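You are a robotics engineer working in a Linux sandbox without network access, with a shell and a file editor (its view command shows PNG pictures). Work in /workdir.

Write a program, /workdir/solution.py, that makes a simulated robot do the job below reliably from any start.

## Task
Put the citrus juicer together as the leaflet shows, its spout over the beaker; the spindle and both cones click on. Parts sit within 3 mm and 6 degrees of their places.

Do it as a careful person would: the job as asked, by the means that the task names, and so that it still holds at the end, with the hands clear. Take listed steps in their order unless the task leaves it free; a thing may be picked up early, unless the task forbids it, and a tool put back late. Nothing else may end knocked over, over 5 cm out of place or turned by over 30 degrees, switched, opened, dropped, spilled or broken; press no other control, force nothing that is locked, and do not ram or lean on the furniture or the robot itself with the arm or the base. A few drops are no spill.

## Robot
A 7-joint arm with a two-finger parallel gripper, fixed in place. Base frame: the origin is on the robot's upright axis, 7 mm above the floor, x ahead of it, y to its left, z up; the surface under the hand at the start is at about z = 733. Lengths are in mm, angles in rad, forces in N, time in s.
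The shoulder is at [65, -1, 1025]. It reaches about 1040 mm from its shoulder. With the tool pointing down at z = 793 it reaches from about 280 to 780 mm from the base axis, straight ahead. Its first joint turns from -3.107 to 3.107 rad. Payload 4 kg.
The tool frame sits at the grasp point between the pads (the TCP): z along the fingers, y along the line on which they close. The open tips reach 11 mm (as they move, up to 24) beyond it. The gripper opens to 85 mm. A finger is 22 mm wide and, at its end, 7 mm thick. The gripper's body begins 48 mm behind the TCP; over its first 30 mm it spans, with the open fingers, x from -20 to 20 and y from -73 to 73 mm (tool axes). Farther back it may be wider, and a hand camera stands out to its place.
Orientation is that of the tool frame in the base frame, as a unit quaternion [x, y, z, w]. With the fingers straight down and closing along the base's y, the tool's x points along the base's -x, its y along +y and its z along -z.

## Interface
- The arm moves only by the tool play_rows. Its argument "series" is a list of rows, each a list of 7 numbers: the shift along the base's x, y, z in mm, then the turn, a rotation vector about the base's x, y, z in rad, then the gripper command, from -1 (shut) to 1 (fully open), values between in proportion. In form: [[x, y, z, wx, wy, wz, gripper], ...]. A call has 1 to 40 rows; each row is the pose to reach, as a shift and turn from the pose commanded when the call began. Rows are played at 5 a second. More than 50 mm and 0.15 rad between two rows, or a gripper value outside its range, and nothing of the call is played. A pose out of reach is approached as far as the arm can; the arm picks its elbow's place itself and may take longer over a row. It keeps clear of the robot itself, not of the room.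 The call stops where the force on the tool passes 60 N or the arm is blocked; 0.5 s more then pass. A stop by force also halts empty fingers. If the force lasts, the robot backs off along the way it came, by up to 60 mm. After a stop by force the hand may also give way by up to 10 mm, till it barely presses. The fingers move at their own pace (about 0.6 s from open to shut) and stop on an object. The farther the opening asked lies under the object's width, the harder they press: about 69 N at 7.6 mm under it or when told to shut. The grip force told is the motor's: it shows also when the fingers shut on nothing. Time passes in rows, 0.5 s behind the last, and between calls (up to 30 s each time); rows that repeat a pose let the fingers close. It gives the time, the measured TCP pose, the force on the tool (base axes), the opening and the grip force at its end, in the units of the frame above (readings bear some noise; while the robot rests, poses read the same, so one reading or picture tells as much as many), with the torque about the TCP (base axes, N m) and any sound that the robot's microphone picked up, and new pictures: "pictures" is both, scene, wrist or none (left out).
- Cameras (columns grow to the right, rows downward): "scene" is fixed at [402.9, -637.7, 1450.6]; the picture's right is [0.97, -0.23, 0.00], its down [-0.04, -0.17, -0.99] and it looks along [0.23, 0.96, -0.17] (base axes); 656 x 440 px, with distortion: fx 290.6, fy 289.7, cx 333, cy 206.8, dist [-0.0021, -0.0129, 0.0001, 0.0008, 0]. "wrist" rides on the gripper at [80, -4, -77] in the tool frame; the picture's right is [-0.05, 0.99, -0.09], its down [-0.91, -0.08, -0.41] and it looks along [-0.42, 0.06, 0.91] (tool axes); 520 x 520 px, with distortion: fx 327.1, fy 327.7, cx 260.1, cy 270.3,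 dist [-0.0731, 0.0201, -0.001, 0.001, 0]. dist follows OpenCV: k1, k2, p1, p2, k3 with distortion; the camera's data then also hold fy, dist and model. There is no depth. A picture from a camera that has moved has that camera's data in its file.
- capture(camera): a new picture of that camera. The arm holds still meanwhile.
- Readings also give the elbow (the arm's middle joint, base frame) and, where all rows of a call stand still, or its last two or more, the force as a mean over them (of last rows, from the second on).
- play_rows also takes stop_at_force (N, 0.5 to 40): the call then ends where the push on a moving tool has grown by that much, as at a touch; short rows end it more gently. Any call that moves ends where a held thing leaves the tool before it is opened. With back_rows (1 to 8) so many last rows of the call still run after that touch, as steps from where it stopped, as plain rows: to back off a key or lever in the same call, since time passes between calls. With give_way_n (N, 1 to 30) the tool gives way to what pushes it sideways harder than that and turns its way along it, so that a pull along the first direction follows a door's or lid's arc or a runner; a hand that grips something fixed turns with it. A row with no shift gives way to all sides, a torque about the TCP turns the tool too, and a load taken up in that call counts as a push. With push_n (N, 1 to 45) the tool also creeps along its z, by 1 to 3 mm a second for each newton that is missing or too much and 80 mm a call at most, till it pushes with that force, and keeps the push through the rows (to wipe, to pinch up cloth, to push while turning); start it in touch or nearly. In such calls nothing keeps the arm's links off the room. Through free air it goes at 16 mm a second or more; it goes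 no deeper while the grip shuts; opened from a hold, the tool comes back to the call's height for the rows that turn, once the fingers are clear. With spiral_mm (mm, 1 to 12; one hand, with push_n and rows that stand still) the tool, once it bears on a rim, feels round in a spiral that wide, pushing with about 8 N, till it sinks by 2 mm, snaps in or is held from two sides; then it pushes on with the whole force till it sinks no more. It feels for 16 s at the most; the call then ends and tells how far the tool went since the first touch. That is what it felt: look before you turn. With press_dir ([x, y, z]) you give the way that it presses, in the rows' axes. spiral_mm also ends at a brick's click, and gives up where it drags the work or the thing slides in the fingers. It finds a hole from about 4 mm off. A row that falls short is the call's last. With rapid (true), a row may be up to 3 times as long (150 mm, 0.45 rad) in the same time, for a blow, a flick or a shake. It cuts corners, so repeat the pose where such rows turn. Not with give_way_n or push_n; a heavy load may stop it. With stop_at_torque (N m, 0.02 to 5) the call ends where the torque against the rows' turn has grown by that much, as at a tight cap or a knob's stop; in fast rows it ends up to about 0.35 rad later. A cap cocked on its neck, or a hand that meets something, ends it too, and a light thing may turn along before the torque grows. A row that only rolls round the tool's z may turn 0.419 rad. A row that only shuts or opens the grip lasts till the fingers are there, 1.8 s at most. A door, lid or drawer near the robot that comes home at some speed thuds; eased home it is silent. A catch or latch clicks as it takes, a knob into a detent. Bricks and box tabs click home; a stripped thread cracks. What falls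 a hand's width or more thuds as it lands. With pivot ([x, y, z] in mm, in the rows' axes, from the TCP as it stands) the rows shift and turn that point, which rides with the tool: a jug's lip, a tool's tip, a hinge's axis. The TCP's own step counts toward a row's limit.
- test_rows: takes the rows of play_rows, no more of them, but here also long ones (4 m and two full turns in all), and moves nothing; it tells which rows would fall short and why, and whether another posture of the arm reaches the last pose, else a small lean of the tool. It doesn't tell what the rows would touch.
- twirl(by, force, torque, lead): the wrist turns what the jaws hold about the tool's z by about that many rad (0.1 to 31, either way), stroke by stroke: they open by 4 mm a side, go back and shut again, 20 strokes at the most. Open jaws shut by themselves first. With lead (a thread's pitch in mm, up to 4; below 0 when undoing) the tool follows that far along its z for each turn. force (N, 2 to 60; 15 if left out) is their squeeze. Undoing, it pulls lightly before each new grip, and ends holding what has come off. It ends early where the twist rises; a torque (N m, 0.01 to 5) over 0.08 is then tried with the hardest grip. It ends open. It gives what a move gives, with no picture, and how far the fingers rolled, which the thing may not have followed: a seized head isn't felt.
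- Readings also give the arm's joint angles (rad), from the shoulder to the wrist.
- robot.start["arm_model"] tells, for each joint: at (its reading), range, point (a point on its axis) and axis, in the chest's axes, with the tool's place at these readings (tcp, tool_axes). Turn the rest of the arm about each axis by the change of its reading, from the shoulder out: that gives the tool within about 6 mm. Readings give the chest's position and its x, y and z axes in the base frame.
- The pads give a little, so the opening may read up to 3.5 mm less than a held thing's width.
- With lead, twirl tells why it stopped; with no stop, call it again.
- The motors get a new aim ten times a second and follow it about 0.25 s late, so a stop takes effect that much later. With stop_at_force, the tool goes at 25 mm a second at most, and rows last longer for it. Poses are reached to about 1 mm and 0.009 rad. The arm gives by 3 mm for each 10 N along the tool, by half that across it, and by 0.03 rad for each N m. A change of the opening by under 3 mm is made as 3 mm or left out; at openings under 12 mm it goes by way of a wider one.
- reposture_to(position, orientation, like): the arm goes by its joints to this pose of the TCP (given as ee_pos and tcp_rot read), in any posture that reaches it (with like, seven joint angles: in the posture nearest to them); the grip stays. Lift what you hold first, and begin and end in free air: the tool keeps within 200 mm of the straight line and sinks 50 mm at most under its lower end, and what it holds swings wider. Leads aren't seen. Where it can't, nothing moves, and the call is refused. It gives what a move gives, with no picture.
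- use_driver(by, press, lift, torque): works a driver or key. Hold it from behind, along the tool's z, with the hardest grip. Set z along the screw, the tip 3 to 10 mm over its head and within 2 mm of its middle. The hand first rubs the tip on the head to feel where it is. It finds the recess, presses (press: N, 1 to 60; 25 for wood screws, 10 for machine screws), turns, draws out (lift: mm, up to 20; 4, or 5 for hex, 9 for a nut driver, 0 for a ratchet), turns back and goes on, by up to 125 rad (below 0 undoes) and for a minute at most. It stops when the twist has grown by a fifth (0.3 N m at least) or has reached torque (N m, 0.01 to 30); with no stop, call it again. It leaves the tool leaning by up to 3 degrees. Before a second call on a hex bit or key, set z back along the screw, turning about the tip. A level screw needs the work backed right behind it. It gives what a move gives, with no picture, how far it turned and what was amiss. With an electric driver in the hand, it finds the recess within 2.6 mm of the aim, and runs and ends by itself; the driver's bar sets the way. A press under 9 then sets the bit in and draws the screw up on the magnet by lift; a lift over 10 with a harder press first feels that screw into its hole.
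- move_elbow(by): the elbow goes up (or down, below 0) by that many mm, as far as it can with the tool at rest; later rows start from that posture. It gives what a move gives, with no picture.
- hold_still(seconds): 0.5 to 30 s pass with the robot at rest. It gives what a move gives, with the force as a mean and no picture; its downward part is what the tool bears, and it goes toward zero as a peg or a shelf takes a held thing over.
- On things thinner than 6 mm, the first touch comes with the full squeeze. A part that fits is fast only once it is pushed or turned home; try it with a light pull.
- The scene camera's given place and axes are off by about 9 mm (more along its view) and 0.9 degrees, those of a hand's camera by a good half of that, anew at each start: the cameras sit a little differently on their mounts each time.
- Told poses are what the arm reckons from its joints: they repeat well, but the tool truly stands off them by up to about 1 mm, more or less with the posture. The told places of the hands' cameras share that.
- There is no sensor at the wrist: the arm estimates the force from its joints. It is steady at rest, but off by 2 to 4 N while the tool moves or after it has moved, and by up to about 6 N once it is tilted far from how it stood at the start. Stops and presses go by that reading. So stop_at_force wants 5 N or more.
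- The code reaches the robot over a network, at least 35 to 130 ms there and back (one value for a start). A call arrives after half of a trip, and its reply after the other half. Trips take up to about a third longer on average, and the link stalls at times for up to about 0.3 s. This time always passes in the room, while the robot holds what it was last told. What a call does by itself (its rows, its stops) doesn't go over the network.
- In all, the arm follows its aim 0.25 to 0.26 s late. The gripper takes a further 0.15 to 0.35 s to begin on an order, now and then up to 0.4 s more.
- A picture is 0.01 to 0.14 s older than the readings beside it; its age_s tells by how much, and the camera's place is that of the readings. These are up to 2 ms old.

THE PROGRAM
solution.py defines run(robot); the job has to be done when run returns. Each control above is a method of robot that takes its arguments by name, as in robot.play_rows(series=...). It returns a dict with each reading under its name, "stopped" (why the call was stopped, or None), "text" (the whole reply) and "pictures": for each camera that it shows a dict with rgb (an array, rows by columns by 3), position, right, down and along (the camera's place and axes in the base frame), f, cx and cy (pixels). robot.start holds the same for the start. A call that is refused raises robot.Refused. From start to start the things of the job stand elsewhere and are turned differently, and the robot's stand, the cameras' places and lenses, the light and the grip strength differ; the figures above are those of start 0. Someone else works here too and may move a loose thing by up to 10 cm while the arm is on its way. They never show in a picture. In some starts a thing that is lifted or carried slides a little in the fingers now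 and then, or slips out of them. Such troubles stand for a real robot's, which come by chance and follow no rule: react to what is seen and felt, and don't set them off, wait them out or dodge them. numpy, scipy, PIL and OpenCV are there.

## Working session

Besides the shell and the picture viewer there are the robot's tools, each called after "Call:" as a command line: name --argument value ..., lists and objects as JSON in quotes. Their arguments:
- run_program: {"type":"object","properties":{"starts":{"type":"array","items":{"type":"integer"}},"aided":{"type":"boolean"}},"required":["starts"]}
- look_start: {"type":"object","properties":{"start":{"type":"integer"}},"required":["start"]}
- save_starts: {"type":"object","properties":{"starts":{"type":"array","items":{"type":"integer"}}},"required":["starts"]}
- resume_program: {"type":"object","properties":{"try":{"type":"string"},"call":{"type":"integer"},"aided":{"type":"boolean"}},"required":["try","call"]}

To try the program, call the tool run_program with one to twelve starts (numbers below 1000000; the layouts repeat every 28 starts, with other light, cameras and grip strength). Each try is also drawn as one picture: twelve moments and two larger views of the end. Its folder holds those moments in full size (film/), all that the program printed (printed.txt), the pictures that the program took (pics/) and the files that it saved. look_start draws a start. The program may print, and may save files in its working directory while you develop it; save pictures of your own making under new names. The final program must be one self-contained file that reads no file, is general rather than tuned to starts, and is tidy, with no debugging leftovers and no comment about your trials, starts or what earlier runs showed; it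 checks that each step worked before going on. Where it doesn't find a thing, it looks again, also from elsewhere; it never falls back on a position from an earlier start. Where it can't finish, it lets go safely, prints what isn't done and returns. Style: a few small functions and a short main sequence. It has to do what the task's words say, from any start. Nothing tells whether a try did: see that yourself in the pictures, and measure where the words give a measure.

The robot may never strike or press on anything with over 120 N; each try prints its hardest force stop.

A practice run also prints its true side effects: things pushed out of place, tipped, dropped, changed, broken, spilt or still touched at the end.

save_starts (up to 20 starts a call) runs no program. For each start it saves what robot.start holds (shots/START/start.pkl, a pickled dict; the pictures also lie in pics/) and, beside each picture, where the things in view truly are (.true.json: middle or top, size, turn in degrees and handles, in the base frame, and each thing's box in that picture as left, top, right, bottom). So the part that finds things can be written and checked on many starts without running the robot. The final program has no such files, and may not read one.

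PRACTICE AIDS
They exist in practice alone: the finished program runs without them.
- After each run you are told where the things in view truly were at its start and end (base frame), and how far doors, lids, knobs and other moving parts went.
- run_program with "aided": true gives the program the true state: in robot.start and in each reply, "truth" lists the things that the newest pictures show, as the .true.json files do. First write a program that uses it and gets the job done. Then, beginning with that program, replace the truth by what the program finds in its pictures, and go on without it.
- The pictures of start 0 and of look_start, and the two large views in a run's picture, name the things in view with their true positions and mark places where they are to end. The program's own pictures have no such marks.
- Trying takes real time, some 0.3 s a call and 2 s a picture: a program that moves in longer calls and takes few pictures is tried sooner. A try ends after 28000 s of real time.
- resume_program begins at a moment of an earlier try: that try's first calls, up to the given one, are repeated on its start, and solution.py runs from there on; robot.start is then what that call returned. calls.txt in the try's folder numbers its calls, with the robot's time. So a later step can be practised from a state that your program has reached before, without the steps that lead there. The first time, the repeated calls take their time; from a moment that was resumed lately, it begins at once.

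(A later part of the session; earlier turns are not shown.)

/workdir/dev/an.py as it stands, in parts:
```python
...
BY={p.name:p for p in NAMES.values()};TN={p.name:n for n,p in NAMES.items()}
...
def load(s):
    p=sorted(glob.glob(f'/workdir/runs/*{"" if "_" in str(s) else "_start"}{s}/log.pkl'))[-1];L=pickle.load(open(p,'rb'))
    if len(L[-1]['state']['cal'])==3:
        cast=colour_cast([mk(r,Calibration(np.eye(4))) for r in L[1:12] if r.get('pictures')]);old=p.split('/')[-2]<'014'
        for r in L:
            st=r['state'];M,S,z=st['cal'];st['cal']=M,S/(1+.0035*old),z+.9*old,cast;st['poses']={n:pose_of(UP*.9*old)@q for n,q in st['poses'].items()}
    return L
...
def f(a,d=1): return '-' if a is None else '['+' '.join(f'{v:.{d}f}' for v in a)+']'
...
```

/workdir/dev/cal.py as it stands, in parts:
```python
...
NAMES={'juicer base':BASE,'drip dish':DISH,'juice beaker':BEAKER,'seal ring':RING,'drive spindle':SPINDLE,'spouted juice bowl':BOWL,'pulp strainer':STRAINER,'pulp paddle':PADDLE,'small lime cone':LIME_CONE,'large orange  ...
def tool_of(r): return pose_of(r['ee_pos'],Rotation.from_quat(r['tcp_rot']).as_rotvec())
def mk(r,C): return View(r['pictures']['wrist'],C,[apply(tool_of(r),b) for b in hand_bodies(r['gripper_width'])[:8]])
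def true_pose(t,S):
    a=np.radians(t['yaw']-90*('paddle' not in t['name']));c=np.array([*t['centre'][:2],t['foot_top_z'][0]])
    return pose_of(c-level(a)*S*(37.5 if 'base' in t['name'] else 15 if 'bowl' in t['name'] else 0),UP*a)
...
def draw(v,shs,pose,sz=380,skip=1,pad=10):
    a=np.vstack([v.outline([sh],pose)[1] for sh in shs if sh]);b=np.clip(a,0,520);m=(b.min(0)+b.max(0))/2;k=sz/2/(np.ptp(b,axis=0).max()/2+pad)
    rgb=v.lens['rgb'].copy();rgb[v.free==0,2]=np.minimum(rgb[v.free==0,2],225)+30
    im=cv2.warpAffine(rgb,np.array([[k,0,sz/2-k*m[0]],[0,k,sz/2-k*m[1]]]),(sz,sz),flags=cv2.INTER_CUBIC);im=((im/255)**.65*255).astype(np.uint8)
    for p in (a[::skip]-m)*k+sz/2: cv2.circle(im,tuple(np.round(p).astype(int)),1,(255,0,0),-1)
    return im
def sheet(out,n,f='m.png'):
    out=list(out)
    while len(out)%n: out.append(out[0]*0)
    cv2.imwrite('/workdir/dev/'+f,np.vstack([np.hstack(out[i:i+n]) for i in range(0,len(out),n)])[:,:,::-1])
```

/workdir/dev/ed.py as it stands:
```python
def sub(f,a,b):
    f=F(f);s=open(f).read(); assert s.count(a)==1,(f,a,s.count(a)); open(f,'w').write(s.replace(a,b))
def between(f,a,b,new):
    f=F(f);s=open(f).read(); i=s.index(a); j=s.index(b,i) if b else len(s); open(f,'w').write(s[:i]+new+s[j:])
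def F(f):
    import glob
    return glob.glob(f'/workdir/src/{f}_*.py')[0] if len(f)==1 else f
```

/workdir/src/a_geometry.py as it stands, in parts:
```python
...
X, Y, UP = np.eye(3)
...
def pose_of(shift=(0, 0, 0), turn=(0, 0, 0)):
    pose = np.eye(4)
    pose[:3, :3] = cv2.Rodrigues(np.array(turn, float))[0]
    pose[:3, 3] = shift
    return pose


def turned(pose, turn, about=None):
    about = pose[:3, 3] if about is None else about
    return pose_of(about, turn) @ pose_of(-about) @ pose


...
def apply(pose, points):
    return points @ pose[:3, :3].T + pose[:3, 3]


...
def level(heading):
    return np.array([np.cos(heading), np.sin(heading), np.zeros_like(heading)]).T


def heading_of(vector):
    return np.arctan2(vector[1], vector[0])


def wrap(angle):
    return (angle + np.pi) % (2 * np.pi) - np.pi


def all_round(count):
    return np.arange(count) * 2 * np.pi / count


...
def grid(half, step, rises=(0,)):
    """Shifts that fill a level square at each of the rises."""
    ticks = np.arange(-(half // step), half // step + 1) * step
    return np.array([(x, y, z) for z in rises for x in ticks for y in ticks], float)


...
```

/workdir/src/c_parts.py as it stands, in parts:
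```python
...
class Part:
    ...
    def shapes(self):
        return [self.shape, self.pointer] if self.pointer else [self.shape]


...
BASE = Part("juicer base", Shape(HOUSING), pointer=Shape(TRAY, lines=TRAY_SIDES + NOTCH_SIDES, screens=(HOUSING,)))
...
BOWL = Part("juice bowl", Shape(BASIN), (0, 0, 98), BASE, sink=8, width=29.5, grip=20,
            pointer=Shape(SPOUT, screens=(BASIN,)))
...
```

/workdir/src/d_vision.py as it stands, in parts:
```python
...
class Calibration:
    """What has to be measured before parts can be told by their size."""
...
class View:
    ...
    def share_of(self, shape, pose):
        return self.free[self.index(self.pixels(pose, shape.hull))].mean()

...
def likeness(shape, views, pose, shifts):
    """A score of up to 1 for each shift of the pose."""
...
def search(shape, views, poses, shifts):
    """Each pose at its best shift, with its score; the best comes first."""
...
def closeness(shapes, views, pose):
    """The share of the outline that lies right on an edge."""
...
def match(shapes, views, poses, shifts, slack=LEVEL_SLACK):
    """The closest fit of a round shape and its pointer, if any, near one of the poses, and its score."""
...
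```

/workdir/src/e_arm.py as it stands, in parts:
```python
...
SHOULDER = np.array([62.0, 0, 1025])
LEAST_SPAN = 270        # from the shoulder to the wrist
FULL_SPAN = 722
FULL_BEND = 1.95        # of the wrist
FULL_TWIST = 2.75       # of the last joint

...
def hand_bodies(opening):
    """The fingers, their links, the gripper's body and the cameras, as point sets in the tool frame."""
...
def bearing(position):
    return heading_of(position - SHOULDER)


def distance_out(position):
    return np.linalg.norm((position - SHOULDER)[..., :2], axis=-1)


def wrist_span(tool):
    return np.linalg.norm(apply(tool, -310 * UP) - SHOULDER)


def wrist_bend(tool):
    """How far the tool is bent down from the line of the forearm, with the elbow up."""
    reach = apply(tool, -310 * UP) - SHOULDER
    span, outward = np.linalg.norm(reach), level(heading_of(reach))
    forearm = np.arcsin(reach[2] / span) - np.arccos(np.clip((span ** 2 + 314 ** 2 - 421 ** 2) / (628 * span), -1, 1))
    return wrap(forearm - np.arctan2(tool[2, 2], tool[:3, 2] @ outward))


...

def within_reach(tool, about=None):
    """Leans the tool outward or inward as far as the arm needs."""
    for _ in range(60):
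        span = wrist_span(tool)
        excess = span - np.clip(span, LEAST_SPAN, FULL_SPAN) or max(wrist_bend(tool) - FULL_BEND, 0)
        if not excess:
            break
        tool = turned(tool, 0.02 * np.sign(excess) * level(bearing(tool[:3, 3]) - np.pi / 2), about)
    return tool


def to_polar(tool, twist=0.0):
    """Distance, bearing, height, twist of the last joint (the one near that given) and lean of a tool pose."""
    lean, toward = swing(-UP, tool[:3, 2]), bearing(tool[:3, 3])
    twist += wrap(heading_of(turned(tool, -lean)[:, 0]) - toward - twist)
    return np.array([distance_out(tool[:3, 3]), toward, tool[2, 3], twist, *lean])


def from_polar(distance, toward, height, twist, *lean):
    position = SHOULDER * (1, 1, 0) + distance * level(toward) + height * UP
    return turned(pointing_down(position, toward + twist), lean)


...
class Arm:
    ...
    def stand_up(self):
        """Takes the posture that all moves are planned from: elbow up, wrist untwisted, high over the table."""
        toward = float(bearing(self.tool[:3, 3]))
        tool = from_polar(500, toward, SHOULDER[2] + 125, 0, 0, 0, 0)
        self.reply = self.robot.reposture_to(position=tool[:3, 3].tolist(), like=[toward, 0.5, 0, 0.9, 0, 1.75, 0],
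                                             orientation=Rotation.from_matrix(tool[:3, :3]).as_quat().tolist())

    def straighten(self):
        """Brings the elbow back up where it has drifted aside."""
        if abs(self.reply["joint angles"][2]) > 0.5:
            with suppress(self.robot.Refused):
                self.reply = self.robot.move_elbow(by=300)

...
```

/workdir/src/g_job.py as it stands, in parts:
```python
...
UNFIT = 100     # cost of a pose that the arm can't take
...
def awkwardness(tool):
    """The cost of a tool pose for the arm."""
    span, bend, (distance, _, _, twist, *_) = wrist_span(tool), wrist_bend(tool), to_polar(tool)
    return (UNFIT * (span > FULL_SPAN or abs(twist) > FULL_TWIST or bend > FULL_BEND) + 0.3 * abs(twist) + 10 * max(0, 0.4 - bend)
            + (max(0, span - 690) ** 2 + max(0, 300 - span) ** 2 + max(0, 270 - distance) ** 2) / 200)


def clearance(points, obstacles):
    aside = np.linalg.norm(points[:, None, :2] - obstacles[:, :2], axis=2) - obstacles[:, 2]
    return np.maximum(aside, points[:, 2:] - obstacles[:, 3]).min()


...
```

View /workdir/runs/031_start186/film.png

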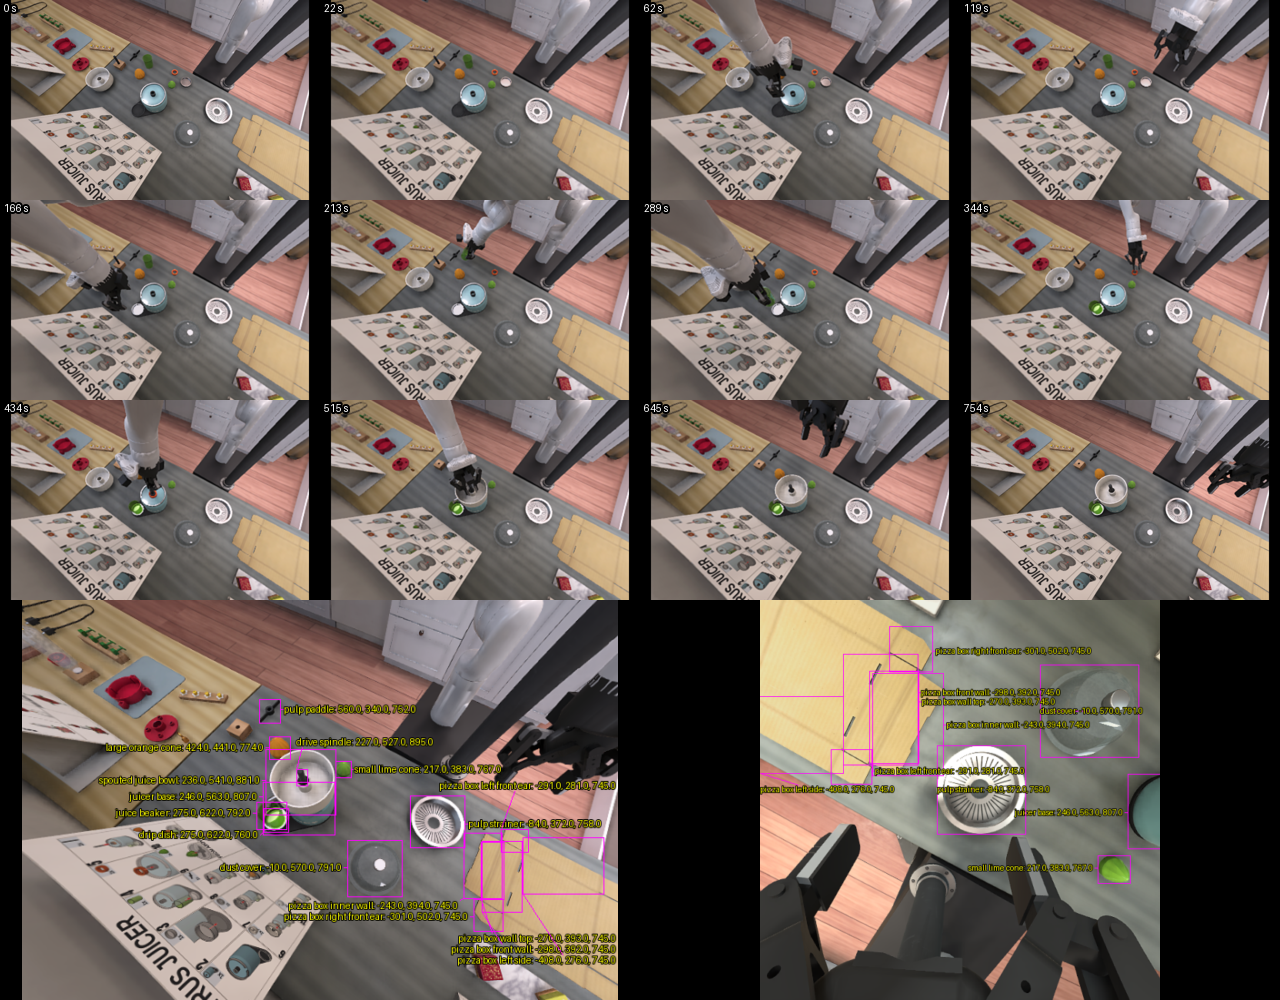

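```bash
cd /workdir/dev; cat > t_e.py <<'E'
from an import *
TT=pickle.load(open('T.pkl','rb'))
for s in range(28):
    T=TT[s];o=[f"{n[-8:]} {bearing(np.array(T[n]['centre'])):.2f}/{distance_out(np.array(T[n]['centre'])):.0f}" for n in NAMES if n in T and abs(bearing(np.array(T[n]['centre'])))>1.6]
    if o: print(s,o)
L=load('186');print(L[0]['arm_model'])
for p in sorted(glob.glob('../runs/*/log.pkl')):
    try: L=pickle.load(open(p,'rb'))
    except Exception: continue
    n=0
    for r in L:
        if isinstance(r,dict) and "robot's body" in r.get('text','') and n<2: n+=1;t=tool_of(r);print(p[8:20],f(t[:3,3],0),'wrist',f(apply(t,-310*UP),0),'elbow',r['elbow'],f(r['joint angles'],2))
E
python t_e.py
```

```text
6 ['strainer 1.84/602', 'ime cone 1.61/381', 'st cover 1.61/717']
15 ['strainer 1.77/394', 'st cover 1.65/571']
16 [' spindle -1.64/481']
18 ['strainer 1.94/400', 'st cover 1.70/575']
20 ['ice bowl 1.69/587']
25 ['strainer 1.72/396', 'st cover 1.88/602']
{'at': [-0.48642, 0.40963, -1.05645, 1.57115, 0.36059, 1.37392, 2.53474], 'range': [[-3.05433, 3.05433], [-2.19911, 2.19911], [-3.05433, 3.05433], [0.03491, 2.53073], [-3.05433, 3.05433], [-2.04204, 2.04204], [-3.05433, 3.05433]], 'point': [[60.0, 0.0, -128.4], [57.5, -4.8, 0.0], [128.6, -49.5, 193.0], [199.6, -83.6, 388.2], [364.5, 38.1, 349.5], [449.8, 97.4, 328.7], [449.5, 97.6, 161.2]], 'axis': [[0.0, 0.0, 1.0], [0.4674, 0.884, 0.0], [-0.3521, 0.1861, -0.9173], [-0.476, 0.8082, 0.3467], [-0.8058, -0.5588, 0.1962], [-0.5697, 0.8218, 0.0008], [0.001, -0.0003, 1.0]], 'slides': [False, False, False, False, False, False, False], 'tcp': [449.4, 97.6, 19.2], 'tool_axes': [[-1.0, 0.0006, 0.001], [0.0006, 1.0, 0.0003], [-0.001, 0.0003, -1.0]]}
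031_start186 [-133 338 1001] wrist [-83 246 1293] elbow [197.0, 145.1, 1395.8] [0.88 0.51 -1.68 2.03 0.81 0.98 -0.81]
031_start186 [-130 342 1002] wrist [-80 249 1294] elbow [190.2, 131.1, 1403.0] [0.85 0.47 -1.65 2.02 0.76 0.94 -0.77]
```

```bash
cd /workdir/dev; cat > t_e.py <<'E'
from ed import *
between('e','def wrist_span','def wrist_bend','''def wrist(tool):
    return apply(tool, -310 * UP)


def wrist_span(tool):
    return np.linalg.norm(wrist(tool) - SHOULDER)


''')
sub('e','reach = apply(tool, -310 * UP) - SHOULDER','reach = wrist(tool) - SHOULDER')
between('e','def within_reach','def to_polar','''def within_reach(tool, about=None):
    """Leans the tool outward, inward or aside as far as the arm needs."""
    toward = bearing(tool[:3, 3])
    for _ in range(60):
        span = wrist_span(tool)
        outward = np.sign(span - np.clip(span, LEAST_SPAN, FULL_SPAN)) or wrist_bend(tool) > FULL_BEND
        aside = bearing(wrist(tool)) > FULL_BEARING
        if not (outward or aside):
            break
        tool = turned(tool, 0.02 * (outward * level(toward - np.pi / 2) + aside * level(toward)), about)
    return tool


''')
sub('e','FULL_TWIST = 2.75 ','FULL_BEARING = 1.76     # of the wrist, where it nears the mast of the robot\nFULL_TWIST = 2.75 ')
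between('e','        toward = float(bearing','    def straighten','''        for toward in (float(np.clip(bearing(self.tool[:3, 3]), -1.5, 1.5)), 0.0):
            tool = from_polar(500, toward, SHOULDER[2] + 125, 0, 0, 0, 0)
            with suppress(self.robot.Refused):
                self.reply = self.robot.reposture_to(position=tool[:3, 3].tolist(), like=[toward, 0.5, 0, 0.9, 0, 1.75, 0],
                                                     orientation=Rotation.from_matrix(tool[:3, :3]).as_quat().tolist())
                return

''')
between('g','    return (UNFIT * (span','def clearance','''    unfit = span > FULL_SPAN or abs(twist) > FULL_TWIST or bend > FULL_BEND or bearing(wrist(tool)) > FULL_BEARING
    return (UNFIT * unfit + 0.3 * abs(twist) + 10 * max(0, 0.4 - bend)
            + (max(0, span - 690) ** 2 + max(0, 300 - span) ** 2 + max(0, 270 - distance) ** 2) / 200)


''')
E
python t_e.py; cat > t_e.py <<'E'
from an import *
L=load('174');R=[r for r in L if 'survey' in r['where'] and r.get('pictures')];st=R[-1]['state'];C=Calibration(*st['cal']);B=st['poses']['juicer base'];print(f(C.mount[:3,3]),f(cv2.Rodrigues(C.mount[:3,:3])[0].ravel(),3),f(B[:3,3]))
V=[mk(r,C) for r in R];V=[v for v in V if v.share_of(BASE.shape,B)>.8]
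print([round(closeness([BASE.shape],[v],B),2) for v in V])
sheet([draw(v,BASE.shapes,B,300,2,20) for v in V],4)
E
python t_e.py; python an.py 184 'spindle (pick|line|low|free|turn|locate/)' | grep -v 'look_down/look.*err\|straighten' | cut -c1-260 | head -48
```

```text
[0.4 -0.2 -7.1] [0.010 -0.002 0.011] [112.1 506.6 736.9]
[np.float64(0.4), np.float64(0.34), np.float64(0.36), np.float64(0.39), np.float64(0.29), np.float64(0.31), np.float64(0.29)]
# 184
85  spindle pick_up/look [26.8 -480.6 862.9] [-0 -3 1] w26.3/0 err [1.4 0.6 -0.5 0.0 0.0 0.0]
86  spindle pick_up [26.7 -482.0 862.9] [1 -2 2] w26.3/0
87  spindle pick_up/feel_down [26.5 -481.9 818.8] [1 -2 2] w26.3/0
88  spindle pick_up/set_fingers [26.4 -481.8 818.7] [1 -2 2] w12.0/28
89  spindle line_up [-43.6 -481.8 830.5] [1 -2 -1] w11.5/28
90  spindle line_up/set_fingers [-43.6 -481.9 830.5] [1 -2 -1] w41.7/0 heard: thud, thud
91  spindle free_hand/let_go/set_fingers [-43.6 -481.8 830.5] [1 -2 -1] w57.7/0
92  spindle free_hand/let_go [-42.9 -481.9 912.8] [1 -1 -1] w57.7/0
98  spindle locate/find_nearby/look_round/look_down/look [-121.2 -486.5 963.2] [1 -3 3] w85.1/0 chk 0.00/0.36 [0.0 0.0 0.0] [251.2 193.9 735.0 88.6 90.0 0.0]
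101  spindle locate/find_on_juicer/look_round/look_down/look [336.9 -464.1 961.7] [1 -1 1] w85.1/0 chk 0.00/0.00 [0.0 0.0 0.0] [63.6 -154.4 873.1 0.0 90.0 0.0]
110  spindle locate/find_nearby/look_round/look_down/look [227.0 -465.5 962.6] [3 -3 0] w85.1/0 chk 0.00/0.42 [0.0 0.0 0.0] [-159.6 -259.3 752.8 120.1 90.0 0.0]
111  spindle pick_up/look [438.7 -243.0 825.5] [1 -2 2] w25.5/0 err [230.7 -122.9 752.8 120.1 90.0 0.0]
112  spindle free_hand/let_go/set_fingers [438.8 -243.0 825.7] [1 -2 2] w41.7/0
113  spindle free_hand/let_go [438.9 -243.3 907.4] [1 -3 3] w41.7/0
119  spindle locate/find_nearby/look_round/look_down/look [328.4 -285.6 963.1] [2 -2 -0] w84.8/0 chk 0.00/0.47 [0.0 0.0 0.0] [5.6 -133.4 737.9 89.2 90.0 0.0]
120  spindle pick_up/look [290.7 -393.5 809.9] [2 0 39] w26.3/0 err [-89.9 113.2 737.9 89.2 90.0 0.0]
121  spindle pick_up [290.9 -395.3 808.9] [1 -0 4] w26.3/0 stops so far: 1, the hardest at 76 N stopped in row 2: the force on the tool passed its limit at 76 N (the readings are from after the stop); the commanded pose is now the measured one
122  spindle free_hand/let_go/set_fingers [291.7 -395.4 809.2] [2 -0 0] w42.3/0 stops so far: 1, the hardest at 76 N
123  spindle free_hand/let_go [291.9 -395.3 910.7] [1 -0 1] w42.3/0 stops so far: 1, the hardest at 76 N
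129  spindle locate/find_nearby/look_round/look_down/look [314.7 -427.8 962.9] [1 -1 -0] w85.1/0 chk 0.00/0.43 [0.0 0.0 0.0] [-121.3 -276.6 751.8 127.6 90.0 0.0] stops so far: 1, the hardest at 76 N
130  spindle pick_up/look [375.2 -218.7 917.0] [2 -2 3] w26.0/0 err [74.0 121.4 751.8 127.6 90.0 0.0] stops so far: 1, the hardest at 76 N
131  spindle pick_up/look [375.4 -218.9 827.4] [1 -1 1] w26.0/0 err [64.7 95.2 751.8 127.6 90.0 0.0] stops so far: 1, the hardest at 76 N
132  spindle free_hand/let_go/set_fingers [375.4 -218.9 827.5] [1 -1 2] w42.0/0 stops so far: 1, the hardest at 76 N
133  spindle free_hand/let_go [376.0 -218.8 913.3] [2 -2 0] w42.0/0 stops so far: 1, the hardest at 76 N
142  spindle locate/find_nearby/look_round/look_down/look [372.0 -300.9 962.7] [0 -4 1] w85.1/0 chk 0.00/0.48 [0.0 0.0 0.0] [18.0 -138.7 736.9 91.0 90.0 0.0] stops so far: 1, the hardest at 76 N
143  spindle pick_up/look [294.5 -393.9 817.3] [-1 1 52] w27.2/2 err [-92.3 100.7 736.9 91.0 90.0 0.0] stops so far: 1, the hardest at 76 N
144  spindle pick_up/look [294.4 -395.8 816.9] [-4 2 54] w28.0/2 err [-96.6 92.9 736.9 91.0 90.0 0.0] stops so far: 1, the hardest at 76 N
145  spindle pick_up [294.6 -398.2 817.6] [0 0 7] w26.9/1 stops so far: 2, the hardest at 81 N stopped in row 2: the force on the tool passed its limit at 81 N (the readings are from after the stop); the commanded pose is now the measured one
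146  spindle free_hand/let_go/set_fingers [294.6 -398.1 817.9] [2 1 -1] w43.1/0 stops so far: 2, the hardest at 81 N
147  spindle free_hand/let_go [295.1 -397.5 919.1] [2 -2 1] w43.1/0 stops so far: 2, the hardest at 81 N
156  spindle locate/find_nearby/look_round/look_down/look [321.4 -428.3 963.5] [0 -4 2] w85.1/0 chk 0.00/0.44 [0.0 0.0 0.0] [-114.7 -285.4 752.8 128.2 90.0 0.0] stops so far: 2, the hardest at 81 N
157  spindle pick_up/look [377.7 -221.3 917.0] [2 -1 2] w26.3/0 err [58.8 123.9 752.8 128.2 90.0 0.0] stops so far: 2, the hardest at 81 N
158  spindle pick_up/look [377.5 -221.9 827.9] [2 -3 2] w26.3/0 err [48.8 104.4 752.8 128.2 90.0 0.0] stops so far: 2, the hardest at 81 N
159  spindle free_hand/let_go/set_fingers [377.6 -221.8 828.0] [2 -3 2] w42.3/0 stops so far: 2, the hardest at 81 N
160  spindle free_hand/let_go [378.4 -221.5 913.2] [1 -2 -1] w42.3/0 stops so far: 2, the hardest at 81 N
174  spindle pick_up/look [337.5 -350.6 939.5] [3 -2 -1] w26.0/0 err [-129.7 -262.0 736.1 91.6 90.0 0.0] out of reach, approached as far as the arm can: row 18 (row 18: joint 6, 7 at its end (1 is at the shoulder); short by 6.0 mm and 0.122 rad) stops so far: 
175  spindle free_hand/let_go/set_fingers [337.4 -350.7 939.4] [3 -2 -1] w42.0/0 stops so far: 2, the hardest at 81 N
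176  spindle free_hand/let_go [337.4 -350.7 939.4] [3 -2 -1] w42.0/0 stops so far: 2, the hardest at 81 N
189  spindle pick_up/look [371.7 -214.8 917.2] [3 -2 -0] w26.3/0 err [79.4 122.6 751.7 125.7 90.0 0.0] stops so far: 2, the hardest at 81 N
190  spindle pick_up/look [371.4 -215.4 826.2] [2 -2 0] w26.3/0 err [72.0 95.1 751.7 125.7 90.0 0.0] stops so far: 2, the hardest at 81 N
191  spindle free_hand/let_go/set_fingers [371.4 -215.3 826.3] [2 -2 0] w42.3/0 stops so far: 2, the hardest at 81 N
192  spindle free_hand/let_go [371.2 -214.6 913.4] [2 -3 1] w42.3/0 stops so far: 2, the hardest at 81 N
```

View /workdir/dev/m.png

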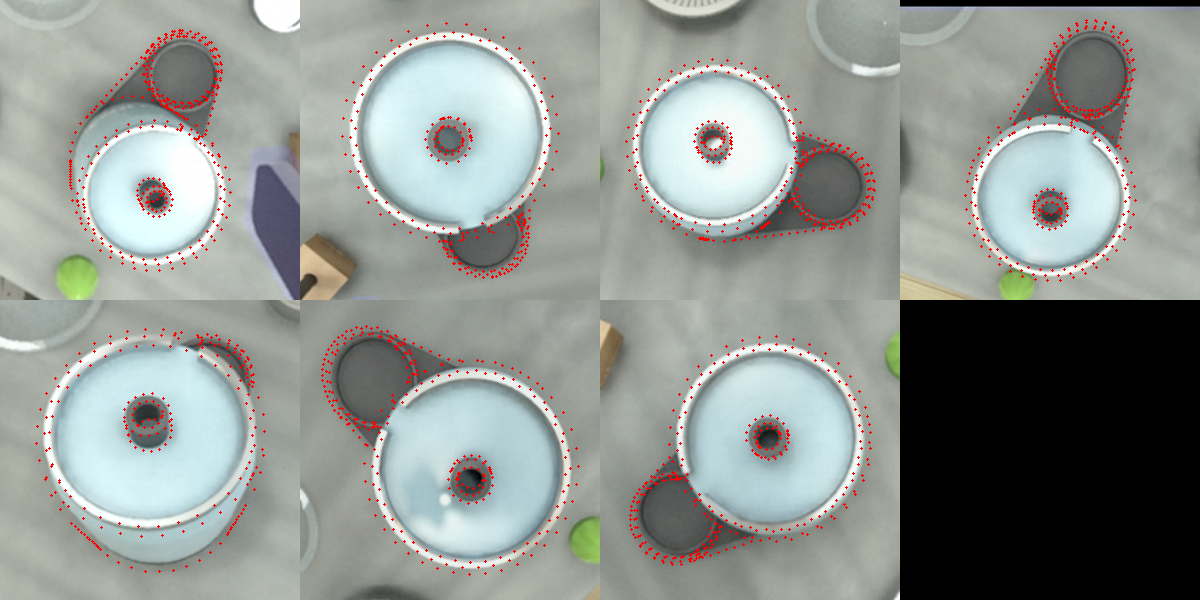

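```bash
cd /workdir/dev; python an.py 178,186,187,188,185 'find_nearby' | grep 'chk\|#' | cut -c1-200 | sed 's/locate.*look //'; cat > t_e.py <<'E'
from an import *
L=load('178');last=None
for i,r in enumerate(L):
    for t in r.get('truth') or []:
        if t['name']=='juicer leaflet' and t['centre']!=last: last=t['centre'];print(i,r['part'],r['where'][2:6],last)
print([(i,r['part'],r['where'][1:4],r['ft_force']) for i,r in enumerate(L) if np.hypot(*r['ft_force'][:2])>6])
R=[r for r in L if 'survey' in r['where'] and r.get('pictures')];st=R[-1]['state'];C=Calibration(*st['cal'])
T={}
for r in R: T.update({t['name']:t for t in r['truth']})
P=true_pose(T[TN[BOWL.name]],C.scale);P[2,3]=C.table
V=[mk(r,C) for r in R];V2=[mk(r,C) for r in L if r['part']==BOWL.name and 'sweep' in r['where'] and r.get('pictures')][:10]
for W in (V,V2[:5],V2[5:]):
    print([round(v.share_of(BOWL.shape,P),2) for v in W],search(BOWL.shape,W,[P],grid(6,2))[0][0],match(BOWL.shapes,W,[P],grid(6,2))[0],match(BOWL.shapes[:1],W,[P],grid(6,2))[0],likeness(BOWL.pointer,W,P,grid(0,1)))
sheet([draw(v,BOWL.shapes,P,300,2,20) for v in V+V2 if v.share_of(BOWL.shape,P)>.3][:8],4)
E
python t_e.py
```

```text
# 178
51 e beaker [565.2 -459.4 964.7] [-0 -0 -2] w83.6/0 chk 0.52/0.52 [0.0 0.0 0.0] [0.5 -0.8 1.1 0.1 0.0 0.0]
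102  spindle [455.7 -463.3 964.6] [-0 -0 -1] w85.2/0 chk 0.00/0.78 [0.0 0.0 0.0] [0.2 -0.4 1.2 89.1 90.0 0.0]
112  spindle turn_if_needed/[434.3 -369.8 964.6] [-0 2 -0] w85.2/0 chk 0.00/0.81 [0.0 0.0 0.0] [-0.0 -1.0 1.5 89.0 90.0 0.0]
151 ice bowl [481.3 -286.3 974.1] [-0 2 -1] w85.2/0 chk 0.00/0.25 [0.0 0.0 0.0] [-641.6 -214.9 19.3 29.7 0.0 129.3]
165 ice bowl [481.6 -286.2 974.5] [-0 -0 -1] w85.2/0 chk 0.00/0.27 [0.0 0.0 0.0] [-639.6 -199.2 23.6 32.8 0.0 -156.1]
176 ice bowl [483.0 -285.5 973.5] [0 1 0] w85.2/0 chk 0.00/0.26 [0.0 0.0 0.0] [-641.6 -200.5 21.1 30.2 0.0 -159.8]
185 ice bowl [538.2 -271.5 973.5] [-1 1 -0] w85.2/0 chk 0.00/0.31 [0.0 0.0 0.0] [-318.9 -150.5 29.0 26.9 0.0 -130.0]
193 ice bowl [539.1 -272.0 973.3] [-0 -0 -0] w85.2/0 chk 0.00/0.30 [0.0 0.0 0.0] [-335.3 -156.4 37.0 12.9 0.0 -158.1]
204 ice bowl [482.7 -282.4 974.0] [0 2 -0] w85.2/0 chk 0.00/0.18 [0.0 0.0 0.0] [-647.4 -209.4 16.5 19.5 0.0 -168.5]
213 ice bowl [541.2 -274.0 973.7] [-1 -0 -1] w85.2/0 chk 0.00/0.31 [0.0 0.0 0.0] [-320.3 -146.2 26.6 25.7 0.0 -130.2]
221 ice bowl [541.3 -273.6 973.0] [-0 0 -1] w85.2/0 chk 0.00/0.31 [0.0 0.0 0.0] [-319.0 -148.3 27.0 26.7 0.0 -130.5]
232 ice bowl [483.9 -286.1 973.4] [-1 1 -0] w85.2/0 chk 0.00/0.27 [0.0 0.0 0.0] [-640.9 -203.8 19.8 32.7 0.0 -156.5]
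246 ice bowl [483.4 -286.2 973.8] [-0 0 -0] w85.2/0 chk 0.00/0.27 [0.0 0.0 0.0] [-640.8 -201.3 20.5 32.8 0.0 -155.5]
257 ice bowl [483.1 -286.0 973.5] [-0 1 -1] w85.2/0 chk 0.00/0.28 [0.0 0.0 0.0] [-642.7 -201.8 19.0 32.7 0.0 -157.5]
271 ice bowl [482.7 -285.8 973.8] [-1 -0 0] w85.2/0 chk 0.00/0.25 [0.0 0.0 0.0] [-641.2 -204.2 21.2 29.5 0.0 -173.6]
331 p paddle [444.5 -568.7 974.3] [-0 0 -2] w84.8/0 chk 0.72/0.73 [0.0 0.0 0.0] [-0.2 -1.5 1.6 0.3 0.0 0.0]
364 ime cone [199.2 -645.2 973.3] [1 -1 -1] w85.2/0 chk 0.67/0.70 [0.0 0.0 0.0] [0.2 -0.5 0.5 4.8 0.0 0.0]
422 st cover [482.1 -71.5 1109.3] [-2 -0 -0] w85.2/0 chk 0.69/0.69 [0.0 0.0 0.0] [-0.4 -0.4 1.1 0.0 0.0 0.0]
# 186
51 e beaker [500.7 272.1 974.8] [-1 -1 -0] w85.2/0 chk 0.55/0.57 [0.0 0.0 0.0] [-0.7 0.0 -0.7 0.3 0.0 0.0]
# 187
88  spindle [641.4 -52.9 970.7] [-3 3 -1] w85.1/0 chk 0.00/0.84 [0.0 0.0 0.0] [0.5 0.2 -0.8 90.9 90.0 0.0]
# 188
171 ime cone [507.2 379.7 968.9] [-1 1 -0] w85.3/0 chk 0.75/0.77 [0.0 0.0 0.0] [0.1 -0.3 0.1 3.2 0.0 0.0]
211 nge cone [444.1 541.2 985.6] [-0 2 0] w85.3/0 chk 0.00/0.72 [0.0 0.0 0.0] [0.2 0.2 -0.3 116.8 117.0 0.0]
221 nge cone turn_if_needed/[471.9 453.5 1066.7] [-1 -1 1] w85.3/0 chk 0.00/0.79 [0.0 0.0 0.0] [-0.2 -0.3 -1.2 116.2 117.0 0.0]
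# 185
34 rip dish [608.8 85.2 982.2] [1 -1 -1] w85.1/0 chk 0.68/0.68 [0.0 0.0 0.0] [0.3 0.9 0.2 0.8 0.0 0.0]
160 p paddle [712.0 140.3 1036.1] [0 -0 -1] w85.1/0 chk 0.72/0.72 [0.0 0.0 0.0] [-0.5 1.3 -0.0 0.7 0.0 0.0]
0  [] [745.0, -163.0, 863.0]
280 juice bowl ['look', 'look_down', 'look_round', 'find_nearby'] [746.0, -163.0, 863.0]
287 juice bowl ['look', 'line_up', 'line_up', 'fit'] [762.0, -148.0, 863.0]
[(139, 'drive spindle', ['click_home', 'fit', 'fit_patiently'], [-6.1, 4.0, 40.0])]
[np.float64(0.0), np.float64(0.94), np.float64(1.0), np.float64(0.39), np.float64(0.0), np.float64(0.0), np.float64(0.0), np.float64(0.0), np.float64(0.7), np.float64(0.94), np.float64(0.26), np.float64(0.0), np.float64(0.91), np.float64(0.0), np.float64(0.94)] 0.7374345255068083 0.25023360314865756 0.6082559506647304 [-0.01102535]
[np.float64(0.16), np.float64(1.0), np.float64(1.0), np.float64(0.0), np.float64(0.0)] 0.649068708930308 0.2580144229026117 0.6747063053531546 [-0.01063606]
[np.float64(0.11), np.float64(0.32), np.float64(0.26), np.float64(0.0), np.float64(0.0)] 0.5121321593866677 0.13021457260516872 0.5594336194543746 [0.]
```

View /workdir/dev/m.png

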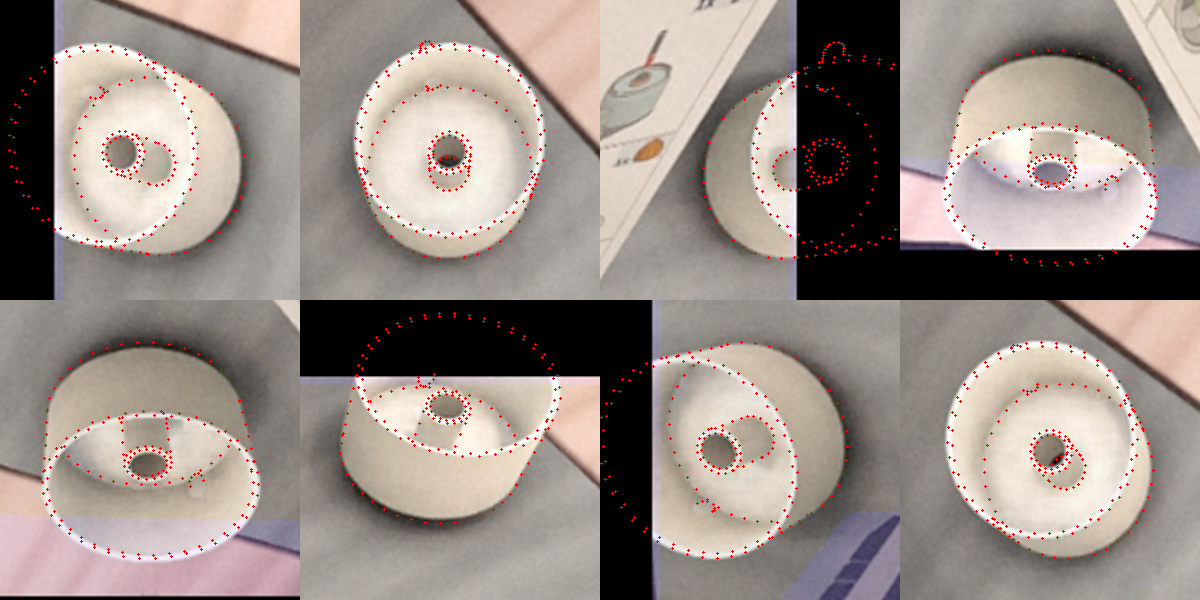

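```bash
cd /workdir/dev; cat > audit.py <<'E'
"""least distance of hand and held part to the true leaflet along the logged paths"""
from an import *
def leaflet_gap(t,P):
    u=level(np.radians(t['yaw']));n=np.cross(UP,u);c=np.array(t['centre']);n*=np.sign(n@(c-SHOULDER));z0=t['foot_top_z'][0]
    a=abs((P-c)@u)-210;d=(P-c)@n+96;h=P[...,2]-z0
    s=np.clip(d*.5+h*.866,0,306);return np.hypot(np.maximum(a,0),np.hypot(d-.5*s,h-.866*s)).min()
if __name__=='__main__':
  for p in sorted(glob.glob(f'/workdir/runs/{sys.argv[1]}*/log.pkl')):
    L=pickle.load(open(p,'rb'));t=next((t for r in L for t in r.get('truth') or [] if t['name']=='juicer leaflet'));out=[]
    for i in range(1,len(L)):
        r,q=L[i],L[i-1]
        if 'series' not in r['kw']: continue
        T=tool_of(q);st=q.get('state') or {};pts=np.vstack(hand_bodies(r['gripper_width'])+[np.array([(45*np.cos(a),45*np.sin(a),-z) for a in all_round(8) for z in(180,240,310)])])
        if st.get('held'): pts=np.vstack([pts,apply(st['in_hand'],np.vstack([s.hull for s in BY[st['held']].shapes])*st['cal'][1])])
        g=min(leaflet_gap(t,apply(pose_of(w[:3])@turned(T,w[3:6]),pts)) for w in r['kw']['series'])
        if g<25: out.append(f"{g:.0f}@{i} {r['part'][-6:]} {[w for w in r['where'] if w not in('play','go','look','look_down','<listcomp>')][0]}")
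    print(p.split('/')[-2],out[:7])
E
python audit.py '0[23][017]'; cat > t_e.py <<'E'
from an import *
TT=pickle.load(open('T.pkl','rb'))
for s in range(28):
    T=TT[s];t=T.get('juicer leaflet')
    if not t: continue
    u=level(np.radians(t['yaw']));n=np.cross(UP,u);c=np.array(t['centre']);n*=np.sign(n@(c-SHOULDER));o=[]
    for k in NAMES:
        P=true_pose(T[k],1)[:3,3]-c
        if P@n+96>-70 or 'base' in k: o.append(f'{k[-5:]} {P@u:.0f},{P@n+96:.0f}')
    print(s,o)
E
python t_e.py
```

```text
020_start163 []
021_start163 []
027_start157 []
027_start158 []
027_start159 ['18@246 e cone feel_down', '23@247 e cone set_fingers']
027_start160 []
027_start161 []
027_start162 []
027_start164 ['21@24 p dish line_up']
027_start165 []
030_start170 []
030_start172 ['10@166 e cone feel_down', '10@167 e cone set_fingers', '13@168 e cone line_up']
030_start173 []
030_start175 ['21@106 e bowl line_up']
030_start176 []
030_start177 []
030_start178 ['1@111 e bowl look_round', '0@118 e bowl line_up', '0@131 e bowl line_up', '8@132 e bowl line_up', '23@133 e bowl line_up', '0@149 e bowl line_up', '9@150 e bowl line_up']
030_start179 []
030_start180 ['22@20 p dish pick_up', '22@21 p dish pick_up', '12@22 p dish feel_down', '16@23 p dish set_fingers', '19@24 p dish line_up']
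030_start181 []
030_start182 []
031_start174 ['21@21 p dish pick_up', '24@22 p dish pick_up', '13@23 p dish feel_down', '19@24 p dish set_fingers', '15@25 p dish set_fingers', '18@26 p dish let_go', '25@37 p dish feel_down']
031_start178 ['1@280 e bowl look_round', '0@287 e bowl line_up']
2 [' base -83,-173']
4 [' base -141,-268', ' ring 76,-69', ' cone -113,-48']Traceback (most recent call last):
  File "/workdir/dev/audit.py", line 9, in <module>
    L=pickle.load(open(p,'rb'));t=next((t for r in L for t in r.get('truth') or [] if t['name']=='juicer leaflet'));out=[]
                                  ~~~~^^^^^^^^^^^^^^^^^^^^^^^^^^^^^^^^^^^^^^^^^^^^^^^^^^^^^^^^^^^^^^^^^^^^^^^^^^^^^
StopIteration
```

```bash
cd /workdir/dev; sed -i "s/=='juicer leaflet'));out=\[\]/=='juicer leaflet'),0);out=[]\n    if not t: continue/" audit.py; cat > t_e.py <<'E'
from an import *
seen={}
for p in sorted(glob.glob('../runs/*/log.pkl')):
    s=int(p.split('start')[1].split('/')[0])%28
    if s in seen: continue
    try: L=pickle.load(open(p,'rb'))
    except Exception: continue
    T={}
    for r in L:
        if isinstance(r,dict):
            for t in r.get('truth') or []: T.setdefault(t['name'],t)
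    t=T.get('juicer leaflet')
    if not t or any(k not in T for k in NAMES): continue
    u=level(np.radians(t['yaw']));n=np.cross(UP,u);c=np.array(t['centre']);n*=np.sign(n@(c-SHOULDER));o=[]
    for k in NAMES:
        P=true_pose(T[k],1)[:3,3]-c
        if P@n+96>-60 or 'base' in k: o.append(f'{k[-5:]} {P@u:.0f},{P@n+96:.0f}')
    seen[s]=f"{wrap(heading_of(n)-bearing(true_pose(T['juicer base'],1)[:3,3])):.2f} "+' |'.join(o)
for s in sorted(seen): print(s,seen[s])
E
python t_e.py
```

```text
0 0.61  base 7,-159
1 0.29  base -72,-127
2 0.00  base -83,-173
3 0.16  base -27,-193
4 0.50  base -141,-268 | cone -113,-48
5 0.41  base -17,-228
6 -0.51  base -13,-287 | bowl 301,-50
7 -0.18  base 9,-88 | bowl 285,-33
8 0.56  base 20,-219
9 -0.43  base -42,-105 | cone 305,-3
10 0.49  base 88,-113 | bowl 380,68
11 -0.76  base -22,-146 | bowl 332,51
12 0.49  base -19,-173
13 0.10  base 121,-114
14 0.21  base -56,-172 | ring 24,-47
15 0.42  base 23,-183
16 0.23  base -35,-166 | cone 17,-56
17 0.28  base -67,-293
18 0.34  base -28,-194
19 -0.35  base -61,-178 | cone -26,-50
20 0.46  base -23,-242 |addle 125,-58
21 0.47  base -139,-127
22 -0.53  base 2,-211
23 0.52  base -31,-210
24 -0.42  base -105,-202 | dish 38,-48
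25 0.22  base 30,-126 |indle 275,-59
26 -0.42  base -5,-197
27 -0.39  base 60,-149 | bowl 370,-30
```

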